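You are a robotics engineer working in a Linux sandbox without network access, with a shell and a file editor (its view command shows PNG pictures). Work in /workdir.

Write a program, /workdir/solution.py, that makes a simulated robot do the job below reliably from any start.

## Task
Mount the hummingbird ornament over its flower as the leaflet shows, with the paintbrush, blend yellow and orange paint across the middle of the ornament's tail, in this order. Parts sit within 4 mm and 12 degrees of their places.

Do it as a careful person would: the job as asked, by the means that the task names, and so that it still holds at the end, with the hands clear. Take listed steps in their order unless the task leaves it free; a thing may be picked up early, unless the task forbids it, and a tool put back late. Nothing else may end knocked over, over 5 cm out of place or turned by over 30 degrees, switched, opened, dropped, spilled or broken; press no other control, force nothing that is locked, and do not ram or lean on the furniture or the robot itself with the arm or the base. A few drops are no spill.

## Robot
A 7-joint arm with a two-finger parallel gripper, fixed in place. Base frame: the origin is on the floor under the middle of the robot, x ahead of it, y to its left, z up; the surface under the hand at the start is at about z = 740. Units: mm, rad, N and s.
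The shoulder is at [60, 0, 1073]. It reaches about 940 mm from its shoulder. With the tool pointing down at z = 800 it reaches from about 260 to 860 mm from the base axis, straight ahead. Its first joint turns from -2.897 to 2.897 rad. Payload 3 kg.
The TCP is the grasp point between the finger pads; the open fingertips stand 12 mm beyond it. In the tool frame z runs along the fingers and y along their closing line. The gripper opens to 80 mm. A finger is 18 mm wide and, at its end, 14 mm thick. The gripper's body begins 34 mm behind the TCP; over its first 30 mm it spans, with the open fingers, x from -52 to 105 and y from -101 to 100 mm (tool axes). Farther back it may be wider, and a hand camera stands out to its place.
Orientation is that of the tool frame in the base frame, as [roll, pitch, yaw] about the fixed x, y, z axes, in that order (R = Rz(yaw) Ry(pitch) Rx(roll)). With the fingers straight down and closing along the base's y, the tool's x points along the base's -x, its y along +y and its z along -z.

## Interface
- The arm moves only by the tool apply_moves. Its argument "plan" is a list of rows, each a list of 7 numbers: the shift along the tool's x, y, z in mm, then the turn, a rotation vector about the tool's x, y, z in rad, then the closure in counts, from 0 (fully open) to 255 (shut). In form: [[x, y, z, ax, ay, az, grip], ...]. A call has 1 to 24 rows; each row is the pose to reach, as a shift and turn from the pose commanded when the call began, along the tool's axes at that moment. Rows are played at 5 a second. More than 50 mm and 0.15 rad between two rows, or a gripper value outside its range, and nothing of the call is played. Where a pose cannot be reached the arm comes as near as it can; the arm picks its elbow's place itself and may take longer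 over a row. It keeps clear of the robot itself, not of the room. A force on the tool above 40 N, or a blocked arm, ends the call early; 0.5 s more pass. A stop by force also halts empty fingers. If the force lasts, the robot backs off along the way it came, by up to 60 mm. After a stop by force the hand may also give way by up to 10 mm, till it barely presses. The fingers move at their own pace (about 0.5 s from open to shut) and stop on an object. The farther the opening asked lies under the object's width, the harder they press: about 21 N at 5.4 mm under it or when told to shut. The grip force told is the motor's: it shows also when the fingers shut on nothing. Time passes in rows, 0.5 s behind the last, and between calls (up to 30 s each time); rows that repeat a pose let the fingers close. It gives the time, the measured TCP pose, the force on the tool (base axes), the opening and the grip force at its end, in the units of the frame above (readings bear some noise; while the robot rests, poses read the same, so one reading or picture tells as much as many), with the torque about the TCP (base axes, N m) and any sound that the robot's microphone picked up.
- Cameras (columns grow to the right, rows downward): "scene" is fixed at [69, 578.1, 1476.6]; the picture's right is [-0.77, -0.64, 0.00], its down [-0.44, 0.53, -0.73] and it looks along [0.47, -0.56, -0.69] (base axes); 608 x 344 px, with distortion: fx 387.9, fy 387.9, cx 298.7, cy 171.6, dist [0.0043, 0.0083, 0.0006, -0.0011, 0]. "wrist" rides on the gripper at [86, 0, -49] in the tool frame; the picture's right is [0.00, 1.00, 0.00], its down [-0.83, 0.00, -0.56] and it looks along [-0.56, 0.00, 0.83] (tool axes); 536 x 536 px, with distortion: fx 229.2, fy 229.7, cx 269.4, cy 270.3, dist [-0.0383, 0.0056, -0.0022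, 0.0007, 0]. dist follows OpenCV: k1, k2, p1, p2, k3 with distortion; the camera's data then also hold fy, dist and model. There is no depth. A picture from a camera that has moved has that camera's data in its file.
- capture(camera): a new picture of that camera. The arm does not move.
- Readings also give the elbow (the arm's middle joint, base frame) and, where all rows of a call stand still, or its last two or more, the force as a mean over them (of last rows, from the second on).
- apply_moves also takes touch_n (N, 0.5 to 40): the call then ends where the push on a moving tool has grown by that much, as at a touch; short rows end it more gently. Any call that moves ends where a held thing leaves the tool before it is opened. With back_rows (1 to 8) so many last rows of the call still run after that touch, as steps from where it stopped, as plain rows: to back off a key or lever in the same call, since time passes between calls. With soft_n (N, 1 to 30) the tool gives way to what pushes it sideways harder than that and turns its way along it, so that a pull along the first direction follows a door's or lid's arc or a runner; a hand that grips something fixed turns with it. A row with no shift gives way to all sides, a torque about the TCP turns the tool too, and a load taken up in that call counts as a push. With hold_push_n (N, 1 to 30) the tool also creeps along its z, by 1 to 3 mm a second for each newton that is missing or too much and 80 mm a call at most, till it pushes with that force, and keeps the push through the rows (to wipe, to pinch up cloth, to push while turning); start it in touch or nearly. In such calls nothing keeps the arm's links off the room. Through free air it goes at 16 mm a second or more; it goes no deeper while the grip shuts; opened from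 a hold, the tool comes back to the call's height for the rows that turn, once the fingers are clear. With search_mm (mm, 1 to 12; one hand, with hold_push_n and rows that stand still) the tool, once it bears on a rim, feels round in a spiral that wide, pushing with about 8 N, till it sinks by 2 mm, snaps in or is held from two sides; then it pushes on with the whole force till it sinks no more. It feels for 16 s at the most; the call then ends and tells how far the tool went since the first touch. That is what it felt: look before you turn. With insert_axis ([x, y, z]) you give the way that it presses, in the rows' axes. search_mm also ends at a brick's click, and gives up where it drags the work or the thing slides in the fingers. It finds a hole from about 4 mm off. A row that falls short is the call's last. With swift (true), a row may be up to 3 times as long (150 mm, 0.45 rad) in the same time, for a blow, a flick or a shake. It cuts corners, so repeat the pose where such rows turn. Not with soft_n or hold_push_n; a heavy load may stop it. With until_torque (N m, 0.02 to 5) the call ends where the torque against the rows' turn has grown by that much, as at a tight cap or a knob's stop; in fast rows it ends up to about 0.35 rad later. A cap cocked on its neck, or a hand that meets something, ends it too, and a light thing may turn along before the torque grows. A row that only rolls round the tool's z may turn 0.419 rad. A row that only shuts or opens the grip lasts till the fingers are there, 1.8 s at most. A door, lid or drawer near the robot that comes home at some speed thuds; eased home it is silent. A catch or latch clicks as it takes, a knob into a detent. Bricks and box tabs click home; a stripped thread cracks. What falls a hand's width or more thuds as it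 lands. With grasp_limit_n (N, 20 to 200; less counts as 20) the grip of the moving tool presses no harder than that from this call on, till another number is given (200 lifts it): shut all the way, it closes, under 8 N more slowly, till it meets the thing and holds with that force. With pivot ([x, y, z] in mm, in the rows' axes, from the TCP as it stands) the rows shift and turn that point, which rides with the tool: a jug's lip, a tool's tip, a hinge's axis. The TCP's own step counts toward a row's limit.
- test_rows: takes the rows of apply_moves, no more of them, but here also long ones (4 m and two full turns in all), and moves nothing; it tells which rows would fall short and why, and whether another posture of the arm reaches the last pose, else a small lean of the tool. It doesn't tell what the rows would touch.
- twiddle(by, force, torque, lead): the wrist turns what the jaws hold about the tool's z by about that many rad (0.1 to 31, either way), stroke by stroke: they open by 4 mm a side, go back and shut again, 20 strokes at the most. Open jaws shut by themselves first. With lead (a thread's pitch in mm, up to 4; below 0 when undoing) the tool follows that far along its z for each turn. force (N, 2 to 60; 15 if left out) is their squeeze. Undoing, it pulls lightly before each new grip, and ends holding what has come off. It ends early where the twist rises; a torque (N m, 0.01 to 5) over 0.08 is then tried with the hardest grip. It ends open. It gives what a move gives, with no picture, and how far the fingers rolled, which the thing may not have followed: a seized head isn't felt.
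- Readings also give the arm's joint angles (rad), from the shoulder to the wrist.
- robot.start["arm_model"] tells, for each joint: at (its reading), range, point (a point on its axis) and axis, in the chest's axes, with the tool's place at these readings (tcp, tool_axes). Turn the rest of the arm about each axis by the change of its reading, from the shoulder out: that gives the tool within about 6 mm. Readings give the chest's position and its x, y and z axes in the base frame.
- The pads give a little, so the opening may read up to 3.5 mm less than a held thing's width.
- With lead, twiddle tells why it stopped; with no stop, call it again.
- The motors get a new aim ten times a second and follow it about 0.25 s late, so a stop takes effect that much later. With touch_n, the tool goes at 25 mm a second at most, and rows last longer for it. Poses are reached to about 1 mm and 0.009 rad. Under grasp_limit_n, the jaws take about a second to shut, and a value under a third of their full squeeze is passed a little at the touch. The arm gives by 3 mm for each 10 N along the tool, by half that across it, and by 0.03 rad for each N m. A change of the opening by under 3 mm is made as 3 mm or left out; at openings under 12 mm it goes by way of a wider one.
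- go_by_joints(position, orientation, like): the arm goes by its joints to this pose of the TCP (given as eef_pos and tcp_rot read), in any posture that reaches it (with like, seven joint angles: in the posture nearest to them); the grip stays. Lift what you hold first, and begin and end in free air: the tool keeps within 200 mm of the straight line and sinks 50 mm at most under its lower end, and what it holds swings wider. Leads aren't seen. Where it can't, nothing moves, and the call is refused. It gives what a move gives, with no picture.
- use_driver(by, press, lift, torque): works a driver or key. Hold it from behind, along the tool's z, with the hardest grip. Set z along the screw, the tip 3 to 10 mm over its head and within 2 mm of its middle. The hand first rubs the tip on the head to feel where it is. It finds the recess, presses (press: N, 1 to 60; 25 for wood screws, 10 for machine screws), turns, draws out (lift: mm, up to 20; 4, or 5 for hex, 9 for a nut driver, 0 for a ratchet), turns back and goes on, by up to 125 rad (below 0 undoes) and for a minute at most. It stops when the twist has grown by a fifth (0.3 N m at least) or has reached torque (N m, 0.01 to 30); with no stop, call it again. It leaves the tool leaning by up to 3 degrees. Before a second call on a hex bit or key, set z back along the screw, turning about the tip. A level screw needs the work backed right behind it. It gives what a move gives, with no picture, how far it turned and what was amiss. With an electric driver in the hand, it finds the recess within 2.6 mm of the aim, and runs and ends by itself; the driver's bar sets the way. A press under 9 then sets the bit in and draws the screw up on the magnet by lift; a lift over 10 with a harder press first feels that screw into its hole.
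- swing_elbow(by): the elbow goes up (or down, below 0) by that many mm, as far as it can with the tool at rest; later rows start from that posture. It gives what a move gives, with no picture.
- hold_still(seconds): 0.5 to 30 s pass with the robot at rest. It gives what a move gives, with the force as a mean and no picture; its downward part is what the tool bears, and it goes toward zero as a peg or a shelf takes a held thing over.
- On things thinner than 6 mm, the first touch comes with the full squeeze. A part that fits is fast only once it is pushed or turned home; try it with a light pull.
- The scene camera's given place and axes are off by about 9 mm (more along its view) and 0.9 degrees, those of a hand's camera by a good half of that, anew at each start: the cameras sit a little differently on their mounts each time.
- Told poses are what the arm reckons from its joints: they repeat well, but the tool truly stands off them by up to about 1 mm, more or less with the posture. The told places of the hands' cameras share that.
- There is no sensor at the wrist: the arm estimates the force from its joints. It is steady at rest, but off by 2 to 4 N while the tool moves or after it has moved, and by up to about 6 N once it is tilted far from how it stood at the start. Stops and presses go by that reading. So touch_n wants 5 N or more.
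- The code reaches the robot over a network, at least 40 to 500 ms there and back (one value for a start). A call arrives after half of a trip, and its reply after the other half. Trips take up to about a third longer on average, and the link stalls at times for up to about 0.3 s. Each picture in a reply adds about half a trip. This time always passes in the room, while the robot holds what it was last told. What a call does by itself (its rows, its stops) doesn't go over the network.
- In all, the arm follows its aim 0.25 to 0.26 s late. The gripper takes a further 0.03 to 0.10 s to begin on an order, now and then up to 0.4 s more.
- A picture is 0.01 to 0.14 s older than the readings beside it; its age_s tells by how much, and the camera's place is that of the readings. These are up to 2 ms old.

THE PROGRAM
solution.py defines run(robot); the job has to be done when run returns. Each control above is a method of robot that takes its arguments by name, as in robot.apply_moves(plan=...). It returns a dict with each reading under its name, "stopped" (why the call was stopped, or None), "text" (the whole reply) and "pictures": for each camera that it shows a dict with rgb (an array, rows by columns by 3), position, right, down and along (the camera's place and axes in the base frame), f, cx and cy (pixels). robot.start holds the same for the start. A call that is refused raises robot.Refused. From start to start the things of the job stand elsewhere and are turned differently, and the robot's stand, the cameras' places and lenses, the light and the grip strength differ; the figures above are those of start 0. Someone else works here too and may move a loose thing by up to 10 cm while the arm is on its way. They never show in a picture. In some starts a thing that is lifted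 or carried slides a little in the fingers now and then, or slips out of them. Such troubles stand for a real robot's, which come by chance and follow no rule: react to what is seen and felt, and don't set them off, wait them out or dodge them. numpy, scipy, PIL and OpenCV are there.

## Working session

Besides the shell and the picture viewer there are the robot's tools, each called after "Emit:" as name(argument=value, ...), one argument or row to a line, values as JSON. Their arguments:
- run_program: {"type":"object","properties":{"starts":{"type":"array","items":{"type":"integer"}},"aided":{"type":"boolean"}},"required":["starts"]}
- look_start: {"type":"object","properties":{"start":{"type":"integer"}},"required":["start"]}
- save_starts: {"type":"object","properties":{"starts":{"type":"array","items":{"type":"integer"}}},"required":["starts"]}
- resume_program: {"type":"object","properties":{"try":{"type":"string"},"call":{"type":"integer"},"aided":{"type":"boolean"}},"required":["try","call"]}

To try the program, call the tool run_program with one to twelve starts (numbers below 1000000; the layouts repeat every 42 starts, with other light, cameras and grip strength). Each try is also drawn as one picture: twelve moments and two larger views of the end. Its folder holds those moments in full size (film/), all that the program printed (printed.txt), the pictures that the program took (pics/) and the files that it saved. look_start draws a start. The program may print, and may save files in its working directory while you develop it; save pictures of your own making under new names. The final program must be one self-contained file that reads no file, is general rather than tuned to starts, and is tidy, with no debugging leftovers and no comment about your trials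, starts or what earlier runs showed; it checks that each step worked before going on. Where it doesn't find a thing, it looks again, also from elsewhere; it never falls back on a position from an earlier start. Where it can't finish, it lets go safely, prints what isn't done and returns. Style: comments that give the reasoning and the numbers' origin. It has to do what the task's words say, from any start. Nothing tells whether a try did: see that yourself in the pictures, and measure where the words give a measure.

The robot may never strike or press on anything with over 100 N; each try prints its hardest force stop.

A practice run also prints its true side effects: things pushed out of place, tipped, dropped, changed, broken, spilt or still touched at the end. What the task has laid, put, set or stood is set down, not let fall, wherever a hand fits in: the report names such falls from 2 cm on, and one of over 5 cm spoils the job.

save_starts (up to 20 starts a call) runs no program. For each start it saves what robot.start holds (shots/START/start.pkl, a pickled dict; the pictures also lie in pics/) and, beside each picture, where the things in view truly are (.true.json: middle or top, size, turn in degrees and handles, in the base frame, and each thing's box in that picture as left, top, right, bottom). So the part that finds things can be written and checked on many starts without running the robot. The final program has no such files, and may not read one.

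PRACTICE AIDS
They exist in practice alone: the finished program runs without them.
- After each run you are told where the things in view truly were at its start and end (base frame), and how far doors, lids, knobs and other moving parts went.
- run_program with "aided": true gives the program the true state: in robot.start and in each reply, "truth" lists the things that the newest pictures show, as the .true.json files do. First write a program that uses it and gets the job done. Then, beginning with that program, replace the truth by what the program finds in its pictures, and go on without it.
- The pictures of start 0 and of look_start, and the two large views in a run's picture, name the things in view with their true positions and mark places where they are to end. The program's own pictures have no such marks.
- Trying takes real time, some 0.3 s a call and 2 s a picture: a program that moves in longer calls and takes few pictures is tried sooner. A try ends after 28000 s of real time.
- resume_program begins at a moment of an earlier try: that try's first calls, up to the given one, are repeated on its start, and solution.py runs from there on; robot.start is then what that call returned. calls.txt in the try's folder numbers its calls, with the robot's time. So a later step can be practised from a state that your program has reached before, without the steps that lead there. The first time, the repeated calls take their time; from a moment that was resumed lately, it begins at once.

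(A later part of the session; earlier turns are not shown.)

```bash
cd /workdir && ls -la . src dev runs && wc -l src/* && cat build.sh
```

```text
.:
total 128
drwxr-xr-x  8 agent agent  4096 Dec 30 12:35 .
drwxr-xr-x 22 root  root   4096 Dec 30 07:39 ..
-rwxr-xr-x  1 agent agent   219 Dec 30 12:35 build.sh
drwxr-xr-x  2 agent agent  4096 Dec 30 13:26 dev
drwxr-xr-x  2 agent agent  4096 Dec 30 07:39 pics
drwxr-xr-x 16 agent agent  4096 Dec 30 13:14 runs
drwxr-xr-x 46 agent agent  4096 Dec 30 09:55 shots
-rw-r--r--  1 agent agent 90404 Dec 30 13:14 solution.py
drwxr-xr-x  2 agent agent  4096 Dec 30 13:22 src
drwxr-xr-x  3 agent agent  4096 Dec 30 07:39 start0

dev:
total 5168
drwxr-xr-x 2 agent agent    4096 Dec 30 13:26 .
drwxr-xr-x 8 agent agent    4096 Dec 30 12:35 ..
-rw-r--r-- 1 agent agent  951180 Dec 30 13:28 a.png
-rw-r--r-- 1 agent agent 2212906 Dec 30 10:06 b.png
-rw-r--r-- 1 agent agent    2170 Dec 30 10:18 b1.py
-rw-r--r-- 1 agent agent    4308 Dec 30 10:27 b2.py
-rw-r--r-- 1 agent agent     659 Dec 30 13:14 b3.py
-rw-r--r-- 1 agent agent    1029 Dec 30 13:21 b4.py
-rw-r--r-- 1 agent agent    1180 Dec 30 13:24 b5.py
-rw-r--r-- 1 agent agent    1221 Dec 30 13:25 b5l.py
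-rw-r--r-- 1 agent agent    2599 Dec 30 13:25 b6.py
-rw-r--r-- 1 agent agent    2640 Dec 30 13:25 b6l.py
-rw-r--r-- 1 agent agent    1693 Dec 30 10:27 birdfit.pkl
-rw-r--r-- 1 agent agent    1450 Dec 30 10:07 c1.py
-rw-r--r-- 1 agent agent     639 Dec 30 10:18 c2.py
-rw-r--r-- 1 agent agent    1009 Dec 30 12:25 c3.py
-rw-r--r-- 1 agent agent     817 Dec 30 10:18 cal.pkl
-rw-r--r-- 1 agent agent    1129 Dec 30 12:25 cal3.pkl
-rw-r--r-- 1 agent agent 1875536 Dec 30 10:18 carve.npy
-rw-r--r-- 1 agent agent    1094 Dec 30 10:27 col.py
-rw-r--r-- 1 agent agent    1380 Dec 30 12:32 d1.py
-rw-r--r-- 1 agent agent     708 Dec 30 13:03 d2.py
-rw-r--r-- 1 agent agent     551 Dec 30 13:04 d3.py
-rw-r--r-- 1 agent agent     492 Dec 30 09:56 e1.py
-rw-r--r-- 1 agent agent    1257 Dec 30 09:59 e2.py
-rw-r--r-- 1 agent agent     355 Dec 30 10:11 e3.py
-rw-r--r-- 1 agent agent    1259 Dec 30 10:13 e4.py
-rw-r--r-- 1 agent agent    2129 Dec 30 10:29 e5.py
-rw-r--r-- 1 agent agent     897 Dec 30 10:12 h1.py
-rw-r--r-- 1 agent agent    1537 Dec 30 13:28 h2.py
-rw-r--r-- 1 agent agent     735 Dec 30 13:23 h3.py
-rw-r--r-- 1 agent agent    1544 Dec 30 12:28 k1.py
-rw-r--r-- 1 agent agent     714 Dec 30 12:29 k2.py
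-rw-r--r-- 1 agent agent     670 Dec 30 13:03 l1.py
-rw-r--r-- 1 agent agent    4440 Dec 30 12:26 ld.py
-rw-r--r-- 1 agent agent     700 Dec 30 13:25 lin.py
-rw-r--r-- 1 agent agent    1019 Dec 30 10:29 logger.py
-rw-r--r-- 1 agent agent    2134 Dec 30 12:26 m1.py
-rw-r--r-- 1 agent agent    2173 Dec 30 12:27 m2.py
-rw-r--r-- 1 agent agent    1816 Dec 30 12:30 m3.py
-rw-r--r-- 1 agent agent     622 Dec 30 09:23 mont.py
-rw-r--r-- 1 agent agent     984 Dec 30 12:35 p1.py
-rw-r--r-- 1 agent agent     767 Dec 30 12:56 r1.py
-rw-r--r-- 1 agent agent    1861 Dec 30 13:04 res.py
-rw-r--r-- 1 agent agent     385 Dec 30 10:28 s1.py
-rw-r--r-- 1 agent agent    9931 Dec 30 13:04 state.py
-rw-r--r-- 1 agent agent     508 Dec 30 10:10 t1.py
-rw-r--r-- 1 agent agent     648 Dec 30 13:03 t2.py
-rw-r--r-- 1 agent agent     171 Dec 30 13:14 t3.py
-rw-r--r-- 1 agent agent     811 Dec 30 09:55 tr.py
-rw-r--r-- 1 agent agent    4310 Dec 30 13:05 trace.py
-rw-r--r-- 1 agent agent    3067 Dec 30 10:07 v0.py
-rw-r--r-- 1 agent agent     351 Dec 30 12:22 v1.py
-rw-r--r-- 1 agent agent     508 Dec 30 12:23 v2.py
-rw-r--r-- 1 agent agent    1310 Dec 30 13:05 v3.py
-rw-r--r-- 1 agent agent    2315 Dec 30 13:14 x1.py
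-rw-r--r-- 1 agent agent    2808 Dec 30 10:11 xarm.py
-rw-r--r-- 1 agent agent    2129 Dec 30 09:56 xlib.py

runs:
total 64
drwxr-xr-x 16 agent agent 4096 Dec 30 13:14 .
drwxr-xr-x  8 agent agent 4096 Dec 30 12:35 ..
drwxr-xr-x  3 agent agent 4096 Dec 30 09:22 002_start1
drwxr-xr-x  4 agent agent 4096 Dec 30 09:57 005_start4
drwxr-xr-x  4 agent agent 4096 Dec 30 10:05 006_start0
drwxr-xr-x  4 agent agent 4096 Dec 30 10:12 007_start4
drwxr-xr-x  4 agent agent 4096 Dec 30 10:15 008_start17
drwxr-xr-x  4 agent agent 4096 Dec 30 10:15 008_start20
drwxr-xr-x  4 agent agent 4096 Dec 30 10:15 008_start21
drwxr-xr-x  4 agent agent 4096 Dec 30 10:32 009_start13
drwxr-xr-x  4 agent agent 4096 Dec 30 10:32 009_start24
drwxr-xr-x  4 agent agent 4096 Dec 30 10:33 009_start3
drwxr-xr-x  4 agent agent 4096 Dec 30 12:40 010_start13
drwxr-xr-x  4 agent agent 4096 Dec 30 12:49 011_start0
drwxr-xr-x  4 agent agent 4096 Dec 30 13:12 012_start0
drwxr-xr-x  4 agent agent 4096 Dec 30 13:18 013_start0

src:
total 116
drwxr-xr-x 2 agent agent  4096 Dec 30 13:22 .
drwxr-xr-x 8 agent agent  4096 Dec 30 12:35 ..
-rw-r--r-- 1 agent agent  5153 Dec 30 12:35 10_geom.py
-rw-r--r-- 1 agent agent  5801 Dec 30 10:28 20_room.py
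-rw-r--r-- 1 agent agent 11969 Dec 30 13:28 30_vision.py
-rw-r--r-- 1 agent agent 10133 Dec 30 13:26 40_shapes.py
-rw-r--r-- 1 agent agent 10964 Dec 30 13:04 50_colour.py
-rw-r--r-- 1 agent agent  4677 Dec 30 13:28 55_held.py
-rw-r--r-- 1 agent agent  4287 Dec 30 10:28 60_arm.py
-rw-r--r-- 1 agent agent  5994 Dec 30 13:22 70_scene.py
-rw-r--r-- 1 agent agent  5335 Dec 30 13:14 72_grasps.py
-rw-r--r-- 1 agent agent 10309 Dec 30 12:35 75_job.py
-rw-r--r-- 1 agent agent  4600 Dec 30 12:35 80_mount.py
-rw-r--r-- 1 agent agent   369 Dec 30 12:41 90_run.py
  148 src/10_geom.py
  122 src/20_room.py
  245 src/30_vision.py
  182 src/40_shapes.py
  212 src/50_colour.py
   74 src/55_held.py
   97 src/60_arm.py
  118 src/70_scene.py
  100 src/72_grasps.py
  208 src/75_job.py
   93 src/80_mount.py
   15 src/90_run.py
 1614 total
#!/bin/sh
# build.sh [final]
cd /workdir
if [ "$1" = final ]; then cat src/[1-9]*.py > solution.py; else cat src/[1-9]*.py dev/trace.py $1 > solution.py; fi
python3 -c "import ast;ast.parse(open('solution.py').read())"
```

```bash
cd /workdir && cat src/10_geom.py src/20_room.py
```

```text
import collections
import functools
import itertools
import math

import cv2
import numpy as np
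from scipy.spatial import ConvexHull
from scipy.spatial.transform import Rotation

# Lengths are in mm, angles in rad, and a pose is a 4 x 4 matrix in the base frame.
DEG = math.pi / 180
TABLE = 740.0
X, Y, Z = np.eye(3)


class Setback(Exception):
    """A step did not work out; the caller may look again and retry."""


# ---------------------------------------------------------------------------------------------
# Geometry
# ---------------------------------------------------------------------------------------------

def unit(v):
    v = np.asarray(v, float)
    return v / np.maximum(np.linalg.norm(v, axis=-1, keepdims=True), 1e-12)


def pose(p=(0, 0, 0), rotation=None):
    T = np.eye(4)
    T[:3, 3] = p
    if rotation is not None:
        T[:3, :3] = rotation
    return T


def shift(x=0.0, y=0.0, z=0.0):
    return pose((x, y, z))


def turn(vector):
    return pose(rotation=cv2.Rodrigues(np.asarray(vector, float))[0])


def inverse(T):
    return pose(-T[:3, :3].T @ T[:3, 3], T[:3, :3].T)


def apply(T, points):
    return np.asarray(points, float) @ T[:3, :3].T + T[:3, 3]


def rotvec(T):
    return Rotation.from_matrix(T[:3, :3]).as_rotvec()


def difference(A, B):
    """Distance and angle between two poses."""
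    return np.linalg.norm(A[:3, 3] - B[:3, 3]), np.linalg.norm(rotvec(inverse(A) @ B))


def between(A, B, share):
    T = A @ turn(share * rotvec(inverse(A) @ B))
    T[:3, 3] = A[:3, 3] + share * (B[:3, 3] - A[:3, 3])
    return T


def line(A, B, step, turn_step=0.1):
    """Poses from A (left out) to B, at most a step apart."""
    distance, angle = difference(A, B)
    n = max(1, math.ceil(distance / step), math.ceil(angle / turn_step))
    return [between(A, B, k / n) for k in range(1, n + 1)]


def heading(v):
    return math.atan2(v[1], v[0])


def wrap(angle):
    return (angle + math.pi) % (2 * math.pi) - math.pi


def frame(p, z_axis, y_axis):
    """The pose at p with this z axis and a y axis as near as possible to the given one."""
    z = unit(z_axis)
    x = unit(np.cross(y_axis, z))
    return pose(p, np.c_[x, np.cross(z, x), z])


# Fingers straight down, camera on the side of the base's -x.
DOWN = pose(rotation=np.diag([-1.0, 1.0, -1.0]))


# ---------------------------------------------------------------------------------------------
# Kinematics. The link lengths are those of robot.start["arm_model"], turned back to zero
# readings. The third joint is held at zero, which is the elbow-up posture.
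# ---------------------------------------------------------------------------------------------

SHOULDER = np.array([60.0, 0.0, 1073.0])
UPPER, FORE, ELBOW_OFFSET, WRIST_OFFSET, WRIST_TO_TCP = 316.0, 384.0, 82.5, 88.0, 207.0
# Inside the joints' ranges, and clear of the stretched elbow (0.467) and straight wrist (0).
JOINT_LOW = np.array([-2.6, -1.0, -1.0, 0.55, -2.4, 0.22, -3.55])
JOINT_HIGH = np.array([2.6, 1.65, 1.0, 2.92, 2.4, 3.0, 1.98])


def forward(q):
    T = pose(SHOULDER) @ turn(q[0] * Z) @ turn(q[1] * Y) @ turn(q[2] * Z)
    T = T @ shift(ELBOW_OFFSET, 0, UPPER) @ turn(q[3] * Y) @ shift(-ELBOW_OFFSET, 0, FORE)
    T = T @ turn(q[4] * Z) @ turn(q[5] * Y) @ shift(-WRIST_OFFSET, 0, WRIST_TO_TCP)
    return T @ turn(q[6] * Z)


def posture(T):
    """Joint angles, elbow and wrist centre for a tool pose; None if it is out of reach.

    The wrist centre stands off the tool's axis towards the forearm, and the forearm's
    direction follows from the wrist centre, so the two are iterated."""
    upper, fore = math.hypot(UPPER, ELBOW_OFFSET), math.hypot(FORE, ELBOW_OFFSET)
    upper_kink, fore_kink = math.atan2(ELBOW_OFFSET, UPPER), math.atan2(ELBOW_OFFSET, FORE)
    z = T[:3, 2]
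    hub = T[:3, 3] - WRIST_TO_TCP * z - SHOULDER
    side = -unit(hub - (hub @ z) * z)
    for _ in range(20):
        wrist = hub + WRIST_OFFSET * side
        reach, q1 = np.linalg.norm(wrist), heading(wrist)
        cosine = (reach ** 2 - upper ** 2 - fore ** 2) / (2 * upper * fore)
        bend = math.acos(max(-1.0, min(1.0, cosine)))
        lean = (math.acos(wrist[2] / reach)
                - math.atan2(fore * math.sin(bend), upper + fore * math.cos(bend)))
        q2, q4 = lean - upper_kink, bend + upper_kink + fore_kink
        out = np.array([math.cos(q1), math.sin(q1), 0.0])
        forearm = math.sin(q2 + q4) * out + math.cos(q2 + q4) * Z
        change = -unit(forearm - (forearm @ z) * z) - side
        if change @ change < 1e-8:
            break
        side = unit(side + 0.8 * change)
    else:
        return None
    across = np.array([-out[1], out[0], 0.0])
    q5 = math.atan2(z @ across, z @ (math.cos(q2 + q4) * out - math.sin(q2 + q4) * Z))
    q6 = math.acos(max(-1.0, min(1.0, forearm @ z)))
    middle = (JOINT_LOW[6] + JOINT_HIGH[6]) / 2
    q7 = middle + wrap(math.atan2(-side @ T[:3, 1], side @ T[:3, 0]) - middle)
    q = np.array([q1, q2, 0.0, q4, q5, q6, q7])
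    if (q < JOINT_LOW).any() or (q > JOINT_HIGH).any():
        return None
    return q, SHOULDER + upper * (math.sin(lean) * out + math.cos(lean) * Z), SHOULDER + wrist


# ---------------------------------------------------------------------------------------------
# Keeping clear. Things are clouds of surface points, the hand is a set of boxes in the tool
# frame (low and high corner, from its outline in the scene camera), the arm a few capsules.
# ---------------------------------------------------------------------------------------------

HAND_BOXES = [[(-23, -102, -108), (23, 102, -34)],     # body
              [(-53, -17, -80), (-23, 17, -38)],       # block on its back
              [(23, -8, -95), (72, 8, -62)],           # camera stalk
              [(70, -15, -76), (106, 15, -44)],        # camera
              [(-46, -90, -150), (46, 100, -100)]]     # last link with its lug and cable
CORNER_BITS = np.array([[i, j, k] for i in (0, 1) for j in (0, 1) for k in (0, 1)])


def finger_boxes(gap):
    boxes = []
    for low, high in [((-9, gap / 2, -8), (9, gap / 2 + 14, 12)),
                      ((-11, gap / 2 + 1, -34), (11, gap / 2 + 25, -8))]:
        boxes += [[low, high], [(low[0], -high[1], low[2]), (high[0], -low[1], high[2])]]
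    return boxes


def box_distance(boxes, points):
    """Least distance of the points from the boxes; below zero where one is inside."""
    if not len(points):
        return 100.0
    boxes = np.asarray(boxes, float)
    out = np.maximum(boxes[:, None, 0] - points, points - boxes[:, None, 1])
    return (np.linalg.norm(np.maximum(out, 0), axis=2) + np.minimum(out.max(2), 0)).min()


def height_of(boxes, T):
    """Height of the boxes' lowest corner over the table."""
    boxes = np.asarray(boxes, float)
    corners = boxes[:, :1] + CORNER_BITS * (boxes[:, 1:] - boxes[:, :1])
    return apply(T, corners)[..., 2].min() - TABLE


def capsule_distance(a, b, radius, points):
    distance = min(a[2], b[2]) - TABLE
    if len(points):
        share = np.clip((points - a) @ (b - a) / ((b - a) @ (b - a)), 0, 1)
        distance = min(distance, np.linalg.norm(points - a - share[:, None] * (b - a), axis=1).min())
    return distance - radius


def clearance(T, gap, points, load=None, table_under_fingers=True):
    """The least room around hand, arm and load; -inf where the pose is out of reach.

    load is the held thing's (shape, pose in the tool frame)."""
    found = posture(T)
    if found is None:
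        return -math.inf
    _, elbow, wrist = found
    local = apply(inverse(T), points)
    local = local[(np.abs(local - (25, 0, -30)) < (140, 150, 170)).all(1)]
    fingers = finger_boxes(gap)
    room = [box_distance(HAND_BOXES + fingers, local),
            height_of(HAND_BOXES + (fingers if table_under_fingers else []), T)]
    if load is not None:
        shape, grip = load
        room += [box_distance(shape.boxes, apply(inverse(grip), local)),
                 apply(T @ grip, shape.corners)[:, 2].min() - TABLE]
    hub = T[:3, 3] - WRIST_TO_TCP * T[:3, 2]
    # The forearm's shell passes the wrist on one side, up to 130 mm from its centre.
    aside = 72 * unit(np.cross(T[:3, 2], wrist - hub))
    high = points[points[:, 2] > min(hub[2], wrist[2]) - 170]
    for a, b, radius in [(hub + 60 * T[:3, 2], hub - 45 * T[:3, 2], 50),
                         (wrist - aside, wrist + aside, 58), (wrist, elbow, 70),
                         (wrist - aside, elbow, 55), (wrist + aside, elbow, 55)]:
        room.append(capsule_distance(a, b, radius, high))
    return min(room)


def joint_path(start, goal):
    """Tool poses along the straight way between two postures, a row's length apart."""
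    poses, last = [], forward(start)
    for share in np.linspace(0, 1, 2 + int(40 * np.abs(goal - start).max())):
        T = forward(start + share * (goal - start))
        distance, angle = difference(last, T)
        if distance > 24 or angle > 0.09:
            poses.append(T)
            last = T
    return poses + [forward(goal)]


def find_route(start, start_joints, goal, room):
    """Poses that lead from start to goal with room(pose) to spare all the way; None if none do.

    The way is up, across and down, as low as it may be. Where that is blocked, as by the
    leaflet, it goes by a pose drawn in towards the robot."""
    def ramp(T, height):
        top = shift(z=max(0.0, height - T[2, 3])) @ T
        poses = line(T, top, 20) if top[2, 3] > T[2, 3] else []
        least = min(room(T), 12) - 2.5
        return (top, poses) if room(top) >= 18 and all(room(P) >= least for P in poses) else (None, [])

    if posture(start) is None:
        # Just outside the limits kept here: rise first, then start from the posture as it is.
        start_top = shift(z=40) @ start
        first = posture(start_top)
        lead = line(start, start_top, 20)
        if first is not None:
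            rest = find_route(start_top, first[0], goal, room)
            return None if rest is None else lead + rest
        inner = np.clip(start_joints * (1, 1, 0, 1, 1, 1, 1) + np.eye(7)[0] * start_joints[2],
                        JOINT_LOW + 0.1, JOINT_HIGH - 0.1)
        rest = find_route(shift(z=40) @ forward(inner), inner, goal, room)
        return None if rest is None else lead + line(start_top, shift(z=40) @ forward(inner), 20) + rest
    for drawn_in in (False, True):
        for height in (0, 830, 870, 910, 950, 1000, 1060):
            (a, up), (b, down) = ramp(start, height), ramp(goal, height)
            if a is None or b is None:
                continue
            stops = [posture(a)[0], posture(b)[0]]
            if drawn_in:
                stops[1:1] = [np.array([q[0], 0, 0, 2.0, 0, 1.14, q[6]]) for q in stops]
            across = [T for p, q in zip(stops, stops[1:]) for T in joint_path(p, q)]
            if all(room(T) >= 18 for T in across):
                return up + across + down[-2::-1] + ([goal] if down else [])
    return None
```

```bash
cd /workdir && cat src/30_vision.py src/40_shapes.py
```

```text
# ---------------------------------------------------------------------------------------------
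# Pictures
# ---------------------------------------------------------------------------------------------

class Mount:
    """Where a camera is said to sit on the hand, and how it truly stands off that place."""

    def __init__(self, told):
        self.told = told
        self.error = np.eye(4)
        self.calibrated = False
        self.table_colour = None


def told_camera(picture):
    axes = np.c_[picture["right"], picture["down"], picture["along"]]
    return pose(picture["position"], Rotation.from_matrix(axes).as_matrix())


class View:
    """One picture with its camera. gap is the fingers' opening; None for the fixed camera."""

    def __init__(self, picture, mount, gap=None):
        self.rgb = np.asarray(picture["rgb"])
        self.image = cv2.GaussianBlur(self.rgb.astype(np.float32), (0, 0), 0.6)
        self.told, self.mount, self.gap = told_camera(picture), mount, gap
        self.focal = np.array([picture["f"], picture.get("fy", picture["f"])])
        self.centre = np.array([picture["cx"], picture["cy"]])
        self.dist = np.array(picture.get("dist", np.zeros(5)), float)
        self.maps = {}

    @property
    def camera(self):
        return self.told @ self.mount.error

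    @property
    def tool(self):
        """The tool's pose; the camera's told place is steadier than the eef_pos reading."""
        return self.told @ inverse(self.mount.told)

    def project(self, points, camera=None):
        local = apply(inverse(self.camera if camera is None else camera), points)
        flat = np.clip(local[..., :2] / np.maximum(local[..., 2:], 1.0), -1.9, 1.9)
        x, y = flat[..., 0], flat[..., 1]
        k1, k2, p1, p2, k3 = self.dist
        r = x * x + y * y
        radial = 1 + r * (k1 + r * (k2 + r * k3))
        return np.stack([x * radial + 2 * p1 * x * y + p2 * (r + 2 * x * x),
                         y * radial + p1 * (r + 2 * y * y) + 2 * p2 * x * y],
                        -1) * self.focal + self.centre

    def rays(self, pixels):
        K = np.array([[self.focal[0], 0, self.centre[0]], [0, self.focal[1], self.centre[1]], Z])
        flat = cv2.undistortPoints(np.asarray(pixels, float).reshape(-1, 1, 2), K, self.dist)[:, 0]
        return unit(np.c_[flat, np.ones(len(flat))] @ self.camera[:3, :3].T)

    def on_plane(self, pixels, z):
        rays, origin = self.rays(pixels), self.camera[:3, 3]
        return origin + rays * ((z - origin[2]) / np.minimum(rays[:, 2], -1e-3))[:, None]

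    def silhouette(self, pieces, T):
        mask = np.zeros(self.rgb.shape[:2], np.uint8)
        for piece in pieces:
            hull = cv2.convexHull(np.round(16 * self.project(apply(T, piece))).astype(np.int32))
            cv2.fillConvexPoly(mask, hull, 1, shift=4)
        return mask

    def unhidden(self):
        """1 where the picture shows the room rather than the hand."""
        key = ("unhidden", self.mount.calibrated)
        if key not in self.maps:
            hidden = np.zeros(self.rgb.shape[:2], np.uint8)
            if self.gap is not None:
                boxes = np.array(finger_boxes(self.gap), float)
                corners = boxes[:, :1] + CORNER_BITS * (boxes[:, 1:] - boxes[:, :1])
                hidden = self.silhouette(corners, self.tool)
                hidden[int(self.project(apply(self.tool, (20, 0, -32)))[1]):] = 1
                # An uncalibrated camera may be 10 mm off, 25 px at the fingers' distance.
                width = 5 if self.mount.calibrated else 51
                hidden = cv2.dilate(hidden, np.ones((width, width), np.uint8))
            hidden[:3] = hidden[-3:] = hidden[:, :3] = hidden[:, -3:] = 1
            self.maps[key] = 1.0 - hidden.astype(np.float32)
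        return self.maps[key]


def sample(image, pixels, method=cv2.INTER_LINEAR):
    """The image's values at pixels of any shape (..., 2); zero outside."""
    flat = np.asarray(pixels, np.float32).reshape(-1, 2)
    padded = np.resize(flat, (len(flat) // 1024 + 1, 1024, 2))      # remap wants a 2-D grid
    values = cv2.remap(image, padded, None, method).reshape((-1,) + image.shape[2:])
    return values[:len(flat)].reshape(np.shape(pixels)[:-1] + image.shape[2:])


# ---------------------------------------------------------------------------------------------
# Fitting shapes to pictures. A shape is a union of convex pieces, so its outline in a picture
# is made of the pieces' convex hulls; marks are flat openings in its top faces.
# ---------------------------------------------------------------------------------------------

def rim(pixels, points, spacing):
    """Points along the convex hull of a projected piece, with the outward normals there."""
    order = cv2.convexHull(pixels.astype(np.float32), returnPoints=False)[:, 0]
    after = np.roll(order, -1)
    edges = pixels[after] - pixels[order]
    lengths = np.linalg.norm(edges, axis=1) + 1e-9
    ends = np.cumsum(lengths)
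    along = np.arange(spacing / 2, ends[-1], spacing)
    k = np.searchsorted(ends, along)
    share = (1 - (ends[k] - along) / lengths[k])[:, None]
    normals = unit(np.c_[edges[:, 1], -edges[:, 0]])
    return (points[order[k]] * (1 - share) + points[after[k]] * share, normals[k],
            (normals, (normals * pixels[order]).sum(1)))


def contour(view, pieces, T, spacing=2.0):
    """Points of the pieces' joint silhouette (in their frame), its normals in the picture, and
    the number of each point's piece."""
    rims = [rim(view.project(apply(T, piece)), piece, spacing) for piece in pieces]
    owner = np.concatenate([np.full(len(r[0]), k) for k, r in enumerate(rims)])
    points, normals = np.vstack([r[0] for r in rims]), np.vstack([r[1] for r in rims])
    outside = view.project(apply(T, points)) + 1.5 * normals
    keep = np.ones(len(points), bool)
    for k, (_, _, (sides, offsets)) in enumerate(rims):
        keep &= (owner == k) | ((outside @ sides.T - offsets).max(1) > 0)
    return points[keep], normals[keep], owner[keep]


def in_sight(view, points, hidden_by=()):
    """Which points neither the hand nor one of the things (shape, pose) in hidden_by covers."""
    seen = sample(view.unhidden(), view.project(points)) > 0.99
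    for shape, T in hidden_by:
        seen &= ~shape.hides(T, view.camera[:3, 3], points)
    return seen


def outline(view, shape, T, hidden_by=(), spacing=2.0):
    """The points of silhouette and marks that are in sight, and their normals in the picture."""
    points, normals, owner = contour(view, shape.pieces, T, spacing)
    points, normals = points[owner < shape.outlined], normals[owner < shape.outlined]
    eye = apply(inverse(T), view.camera[:3, 3])
    for mark in shape.marks:
        if unit(eye - mark.mean(0))[2] > 0.35:
            more, more_normals, _ = rim(view.project(apply(T, mark)), mark, spacing / 2)
            points, normals = np.vstack([points, more]), np.vstack([normals, more_normals])
    seen = in_sight(view, apply(T, points), hidden_by)
    return points[seen], normals[seen]


def find_edges(view, pixels, normals, reach):
    """How far along each normal the strongest nearby colour step lies, and whether there is one."""
    steps = np.arange(-reach - 1, reach + 1.01, 0.25)
    lines = pixels[:, None] + steps[:, None] * normals[:, None]
    across = (normals[:, ::-1] * (1, -1))[:, None]
    profile = sum(sample(view.image, lines + k * across, cv2.INTER_CUBIC) for k in (-0.8, 0, 0.8)) / 3
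    slope = np.linalg.norm(profile[:, 4:] - profile[:, :-4], axis=2)
    steps = steps[2:-2]
    peaks = (slope[:, 2:-2] >= slope[:, 1:-3]) & (slope[:, 2:-2] > slope[:, 3:-1])
    nearness = np.exp(-0.5 * (steps[2:-2] / (0.8 * reach)) ** 2)
    best = 2 + np.argmax(np.sqrt(slope[:, 2:-2]) * peaks * nearness, axis=1)
    rows = np.arange(len(pixels))
    left, top, right = (slope[rows, best + k] for k in (-2, 0, 2))
    vertex = np.clip(0.5 * (left - right) / np.minimum(left - 2 * top + right, -1e-6), -1, 1)
    # Grain alone gives slopes of up to about 3 grey levels a pixel.
    return steps[best] + 0.5 * vertex, peaks[rows, best - 2] & (top > 4)


def twist(x):
    return shift(*x[:3]) @ turn(x[3:6])


def adjust(sightings, place, spread, reaches, x=None, also=lambda x: ()):
    """Gauss-Newton fit of parameters to the edges seen, held to zero by their spread.

    sightings lists (view, shape, hidden_by); place(x) gives each one's shape and camera pose.
    also(x) gives further misfits, scaled like pixels.
    Returns the parameters and the share of the outline that has an edge within a pixel."""
    spread = np.asarray(spread, float)
    free = np.flatnonzero(spread)
    x = np.zeros(len(spread)) if x is None else np.array(x, float)
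    support = 0.0
    for reach in reaches:
        marks, count = [], 0
        for (view, shape, hidden_by), (T, camera) in zip(sightings, place(x)):
            points, normals = outline(view, shape, T, hidden_by)
            pixels = view.project(apply(T, points), camera)
            offsets, found = find_edges(view, pixels, normals, reach)
            marks.append((view, points[found], normals[found], ((pixels * normals).sum(1) + offsets)[found]))
            count += len(points)
        edges = sum(len(m[1]) for m in marks)
        if edges < 12:
            return x, 0.0

        def misfit(x):
            return np.concatenate([(view.project(apply(T, points), camera) * normals).sum(1) - seen
                                   for (view, points, normals, seen), (T, camera) in zip(marks, place(x))]
                                  + [also(x)])

        residual = misfit(x)
        jacobian = np.stack([(misfit(x + 1e-4 * np.eye(len(x))[k]) - residual) / 1e-4 for k in free], 1)
        step = np.zeros(len(free))
        for _ in range(6):
            # Cauchy weights. Neighbouring points share their errors, so each counts as 1.5 px.
            weight = 1 / (1 + ((residual + jacobian @ step) / (0.25 * reach)) ** 2) / 1.5 ** 2
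            weight[edges:] = 1 / 1.5 ** 2
            step = -np.linalg.solve((jacobian.T * weight) @ jacobian + np.diag(spread[free] ** -2),
                                    (jacobian.T * weight) @ residual + x[free] / spread[free] ** 2)
        x[free] += step
        support = np.sum(np.abs(residual + jacobian @ step)[:edges] < 1.0) / count
    return x, support


def fit(views, shape, T, spread, about=None, hidden_by=(), reaches=(5, 4, 3, 2, 2), start=None, height=None):
    """Refines a pose. spread: how far it may shift along and turn about the axes of `about`
    (by default the base's axes at the shape's origin); zero holds that freedom fixed.
    start is a first guess of that change, and height one that a touch has told for the origin."""
    about = pose(T[:3, 3]) if about is None else about
    local = inverse(about) @ T

    def place(x):
        return [(about @ twist(x) @ local, view.camera) for view in views]

    def touch(x):
        return [] if height is None else [((about @ twist(x) @ local)[2, 3] - height) / 0.15]

    x, support = adjust([(view, shape, hidden_by) for view in views], place, spread, reaches, start, touch)
    return about @ twist(x) @ local, support


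def calibrate(views, shape, T):
    """Fits the hand camera's true place, together with a known shape standing on the table.

    Each view also gets a small freedom of its own, for the arm's posture-dependent error."""
    mount = views[0].mount
    spread = [6, 6, 10, DEG, DEG, DEG] + [20, 20, 0.4, 0, 0, 0.2]
    spread += [0.3, 0.3, 0.3, 0.08 * DEG, 0.08 * DEG, 0.08 * DEG] * len(views)
    before = mount.error

    def place(x):
        return [(T @ twist(x[6:12]), view.told @ before @ twist(x) @ twist(x[12 + 6 * k:]))
                for k, view in enumerate(views)]

    x, support = adjust([(view, shape, ()) for view in views], place, spread, (12, 9, 6, 4, 3, 2, 2))
    mount.error = before @ twist(x)
    return T @ twist(x[6:12]), support


# ---------------------------------------------------------------------------------------------
# The things' shapes, measured from close pictures of the hand camera. Each has its origin in
# the middle of its foot, but for the brush, whose origin is its middle.
# ---------------------------------------------------------------------------------------------

def square(x, y, half_x, half_y, z):
    return np.array([(x + i * half_x, y + j * half_y, z)
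                     for i, j in [(1, 1), (-1, 1), (-1, -1), (1, -1)]], float)


def box(half_x, half_y, low, high):
    return np.vstack([square(0, 0, half_x, half_y, low), square(0, 0, half_x, half_y, high)])


def grid(xs, ys, zs):
    return np.stack(np.meshgrid(xs, ys, zs, indexing="ij"), -1).reshape(-1, 3).astype(float)


def border(half_x, half_y, z):
    return np.vstack([grid(np.linspace(-half_x, half_x, 9), [-half_y, half_y], z),
                      grid([-half_x, half_x], np.linspace(-half_y, half_y, 8)[1:-1], z)])


def rings(*sections, sides=24):
    """A solid of revolution about z from (height, radius) pairs."""
    angles = np.arange(sides) * 2 * math.pi / sides
    return np.vstack([np.c_[r * np.cos(angles), r * np.sin(angles), np.full(sides, z)]
                      for z, r in sections])


def balls(*spheres):
    """Points on spheres (x, y, z, radius), whose convex hull is a rounded solid."""
    k = np.arange(60) + 0.5
    z = 1 - 2 * k / len(k)
    ball = np.c_[np.sqrt(1 - z * z) * np.cos(2.39996 * k), np.sqrt(1 - z * z) * np.sin(2.39996 * k), z]
    return np.vstack([np.add(s[:3], s[3] * ball) for s in spheres])


def thinned(points, spacing):
    return points[np.unique(np.round(points / spacing), axis=0, return_index=True)[1]]


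class Shape:
    """Convex pieces, marks (outlines on faces that look along +z) and colour patches.

    A patch is (colour class, points, weight); one of negative weight lies just outside the
    thing, where its colour has to end. The first patch has the thing's main colour. outlined
    limits the fitted outline to so many of the pieces."""

    def __init__(self, pieces, marks=(), patches=(), spacing=5.0, outlined=None):
        self.pieces = [piece[ConvexHull(piece).vertices] for piece in pieces]
        self.marks, self.patches, self.outlined = marks, patches, outlined or len(pieces)
        self.colour = patches[0][0] if patches else None
        self.corners = np.vstack(self.pieces)
        self.boxes = np.array([(piece.min(0), piece.max(0)) for piece in self.pieces])
        self.middle = (self.corners.min(0) + self.corners.max(0)) / 2
        self.radius = np.linalg.norm(self.corners - self.middle, axis=1).max()
        self.planes, cloud = [], [self.corners]
        for piece in self.pieces:
            hull = ConvexHull(piece)
            self.planes.append(hull.equations)
            for triangle in piece[hull.simplices]:
                longest = np.linalg.norm(triangle - np.roll(triangle, 1, 0), axis=1).max()
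                n = math.ceil(1.5 * longest / spacing)
                i, j = np.triu_indices(n + 1)
                cloud.append(np.c_[i, j - i, n - j] @ triangle / n)
        self.cloud = thinned(np.vstack(cloud), spacing)

    def hides(self, T, eye, points):
        """Which lines of sight from the eye to the points pass through the shape, or graze it."""
        eye, sight = apply(inverse(T), eye), (points - eye) @ T[:3, :3]
        length = np.linalg.norm(sight, axis=1)
        hidden = np.zeros(len(points), bool)
        if (np.linalg.norm(np.cross(sight, self.middle - eye), axis=1) > (self.radius + 2) * length).all():
            return hidden
        for planes in self.planes:
            rate = sight @ planes[:, :3].T + 1e-9
            crossing = (1.0 - planes[:, :3] @ eye - planes[:, 3]) / rate
            entry = np.where(rate < 0, crossing, 0).max(1)
            # The last 3 mm do not count, so that a thing is not hidden by what it stands on.
            hidden |= entry < np.minimum(np.where(rate > 0, crossing, 1).min(1), 1 - 3 / length)
        return hidden


PLINTH_TOP, POST_LENGTH, STEM_LENGTH, LEAF_HEIGHT = 20.0, 90.0, 68.0, 13.0
POST_HOLE, STEM_HOLE = (-35.0, 5.0), (31.0, -8.0)
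PLINTH = Shape(
    [box(79.7, 44.7, 0, PLINTH_TOP)],
    [square(*POST_HOLE, 7.45, 7.45, PLINTH_TOP), square(*STEM_HOLE, 4.4, 4.4, PLINTH_TOP),
     square(0, 0, 79.7, 44.7, PLINTH_TOP)],
    [("slate", np.vstack([border(76, 41, PLINTH_TOP), border(55, 25, PLINTH_TOP)]), 1.0),
     ("slate", border(88, 53, PLINTH_TOP / 2), -0.6),
     ("black", np.vstack([square(*POST_HOLE, 4.5, 4.5, PLINTH_TOP), (*STEM_HOLE, PLINTH_TOP)]), 0.2)],
    spacing=8)

# The drying block holds post and stem upright at the start, in holes 14 mm deep.
POST_IN_BLOCK, STEM_IN_BLOCK = shift(25, 0, 4), shift(75, 0, 4)
BLOCK = Shape(
    [box(100, 30, 0, 18)], [square(0, 0, 100, 30, 18)],
    [("pine", np.vstack([border(96, 26, 18), border(60, 14, 18)]), 1.0),
     ("pine", border(108, 38, 9), -0.6)], spacing=8)
POST = Shape(
    [box(6.85, 6.85, 0, POST_LENGTH)],
    [square(0, 0, 2.8, 2.8, POST_LENGTH), square(0, 0, 6.75, 6.75, POST_LENGTH)],
    [("oak", grid([-5, 5], [-5, 5], np.linspace(3, 88, 10)), 1.0),
     ("warm", grid([-5, 5], [-5, 5], [30, 60, POST_LENGTH]), 0.3)], spacing=4)
STEM = Shape(
    [box(3.85, 3.85, 0, STEM_LENGTH)], [square(0, 0, 3.8, 3.8, STEM_LENGTH)],
    [("green", grid([-2.5, 2.5], [-2.5, 2.5], np.linspace(2, 66, 10)), 1.0)], spacing=4)

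BLADE = np.array([(x, side * y, z) for side in (1, -1) for z in (0, 3.3) for x, y in [
    (8, 3.9), (11, 8.7), (15, 11.9), (20, 13.8), (25, 14.3), (31, 12.8), (37, 9.9), (50, 0.2)]])
LEAF = Shape(
    [rings((0, 10), (11.6, 10), (LEAF_HEIGHT, 8.5)), BLADE], [square(0, 0, 4.4, 4.4, LEAF_HEIGHT)],
    [("green", np.vstack([rings((2, 8.5), (11, 8), sides=8), 0.85 * BLADE[8:24] + (4, 0, 0)]), 1.0)],
    spacing=4)

PETAL = np.array([(23.3, 0, 30.8), (0, 0, 15), (0, 0, 18), (10, 0, 15)] + [
    (x, side * y, z) for side in (1, -1) for x, y, z in [(22.1, 2.7, 30.8), (17.5, 7.2, 30.8), (9.2, 3.8, 15)]])
FLOWER = Shape(
    [rings((0, 10.9), (15, 10.9))] + [apply(turn(k * 45 * DEG * Z), PETAL) for k in range(8)],
    [balls((0, 0, 23.7, 4.9))],
    [("red", rings((2, 9), (12, 9), (24, 14), (30, 18), (30, 21.5), sides=8), 1.0),
     ("yellow", square(0, 0, 2, 2, 24), 0.1)], spacing=4)

# The bird flies along +x; its origin is the lower end of its peg.
RIGHT_WING = [(9.1, -6.7, 33.5, 1.2), (14.0, -14.6, 41.6, 1.3), (15.7, -19.5, 45.4, 1.3),
              (20.1, -43.9, 66.1, 0.6), (3.3, -37.4, 61.3, 1.0), (-3.6, -31.8, 56.1, 1.2),
              (-8.7, -15.7, 41.7, 1.0), (-5.0, -5.7, 33.2, 1.0)]
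LEFT_WING = [(8.5, 8.2, 33.3, 1.8), (14.5, 17.1, 41.2, 1.2), (16.4, 22.1, 44.1, 1.0),
             (18.3, 47.1, 59.3, 1.0), (2.8, 41.8, 56.7, 0.6), (-4.1, 35.1, 52.2, 1.1),
             (-9.3, 17.4, 39.9, 0.8), (-6.3, 7.2, 33.8, 0.8)]
TAIL = [(-16.7, 6.5, 32.0, 1.5), (-13.3, -6.6, 31.8, 0.8), (-23.3, 10.0, 34.2, 1.2),
        (-25.7, -10.2, 35.5, 0.6), (-34.9, 2.4, 38.9, 0.8), (-31.0, -5.0, 36.8, 0.8)]
WING_POINTS = np.vstack([0.8 * np.array(wing)[:, :3] + 0.2 * np.mean(wing, 0)[:3]
                         for wing in (RIGHT_WING, LEFT_WING)])
BIRD = Shape(
    [balls((1.1, 0.1, 26.9, 11.9), (14.7, -0.1, 29.6, 9.4), (-11.5, 0.8, 30.5, 6.7)),
     balls((19.8, 0.2, 31.3, 9.4), (12.3, -0.2, 28.8, 9.4), (36.5, -3.5, 30.0, 0.9)),
     balls((33.2, -0.7, 29.2, 0.9), (56.6, -13.0, 27.6, 0.7)),
     balls(*RIGHT_WING), balls(*LEFT_WING), balls(*TAIL),
     balls((-31.8, 1.8, 37.2, 2.5), (-37.5, 2.4, 39.2, 1.3)), box(2.4, 2.4, 0, 18)], [],
    [("thing", np.vstack([WING_POINTS, np.array(TAIL)[:, :3] * (1, 0.7, 1), grid(0, 0, [3, 7, 11, 19]),
                          grid([-8, 4, 14], [-5, 5], [25, 33]), [(17, -41, 63.5), (16, 44, 57.5)]]), 1.0),
     ("dark", np.array([(22, 0, 33), (26, 0, 31), (31, -1, 30), (6, -34, 58), (0, -28, 53), (12, -38, 61),
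                        (5, 37, 53), (-1, 30, 48), (11, 41, 56)], float), 0.4),
     ("warm", np.array([(-22, -4, 34), (-22, 5, 34), (-28, 0, 36), (-33, 2, 38), (0, 0, 4), (0, 0, 9)], float), 0.3)],
    spacing=4)

PAINTS = {"yellow": (-36, -17), "orange": (-30, 27), "blue": (7, 39), "green": (30, 7)}
DISH = Shape(
    [rings((0, 60.5), (9, 62.5))], [],
    [("dish", rings((3, 10), (7, 57), sides=16), 1.0), ("dish", rings((5, 70)), -0.6)]
    + [(name, square(*place, 3, 3, 3), 0.15) for name, place in PAINTS.items()], spacing=8)
# The fingers may reach into it: a rim, and a floor with paint on it.
DISH.cloud = np.vstack([rings((0, 60.5), (5, 58), (9, 60), (9, 62.5), sides=90),
                        rings(*[(4, r) for r in range(6, 58, 7)], sides=48)])
REST = Shape(
    [box(45, 20, 0, 20)], [],
    [("pine", np.vstack([border(40, 16, 6), grid([-41, 41], [-15, 15], 18)]), 1.0),
     ("pine", border(55, 30, 6), -0.6)], spacing=8)

# The brush lies along x with its bristles at +x. These are flat, so that their width in a
# picture depends on the brush's roll and is no guide to their distance.
BRUSH_TIP = np.array([89.5, 0.0, 0.0])
BRUSH = Shape(
    [rings((-89.2, 2.2), (-60, 3.4), (-30, 4.2), (10, 5.0), (40, 4.5), (52, 4.2), sides=16)[:, [2, 0, 1]],
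     rings((52, 4.2), (BRUSH_TIP[0], 4.2), sides=8)[:, [2, 0, 1]]],
    [grid(x, [-2.5, 2.5], z) for x, z in [(40.2, 4.2), (75.9, 2.5), (BRUSH_TIP[0], 0)]],     # ferrule and tip
    [("blue", grid(np.linspace(-86, 39, 20), [-1.5, 1.5], 0), 1.0),
     ("warm", grid(np.linspace(46, 87, 8), [-1.5, 1.5], 0), 0.4)], spacing=4, outlined=1)

# The leaflet is a card that leans back on a folded leg; its face looks along -y.
LEAFLET_FACE = grid([-203, -190, -170, -140, -50, 50, 140, 170, 190, 203], 0, [8, 30, 70, 130])
LEAFLET = Shape(
    [np.vstack([grid([-210, 210], [-96, -92], 0), grid([-210, 210], [42, 46], 265)]),
     np.vstack([grid([-210, 210], [-60, 97], 0), grid([-210, 210], 10, 170)])], [],
    [("paper", LEAFLET_FACE @ [X, Y, (0, 0.52, 1)] - 95 * Y, 1.0),
     ("table", grid(np.linspace(-210, 210, 9), [-103, -115], 0), 0.6),
     ("table", grid([-270, -245, -228, -217, 217, 228, 245, 270], [-95, -85], 0), 0.6)], spacing=14)
```

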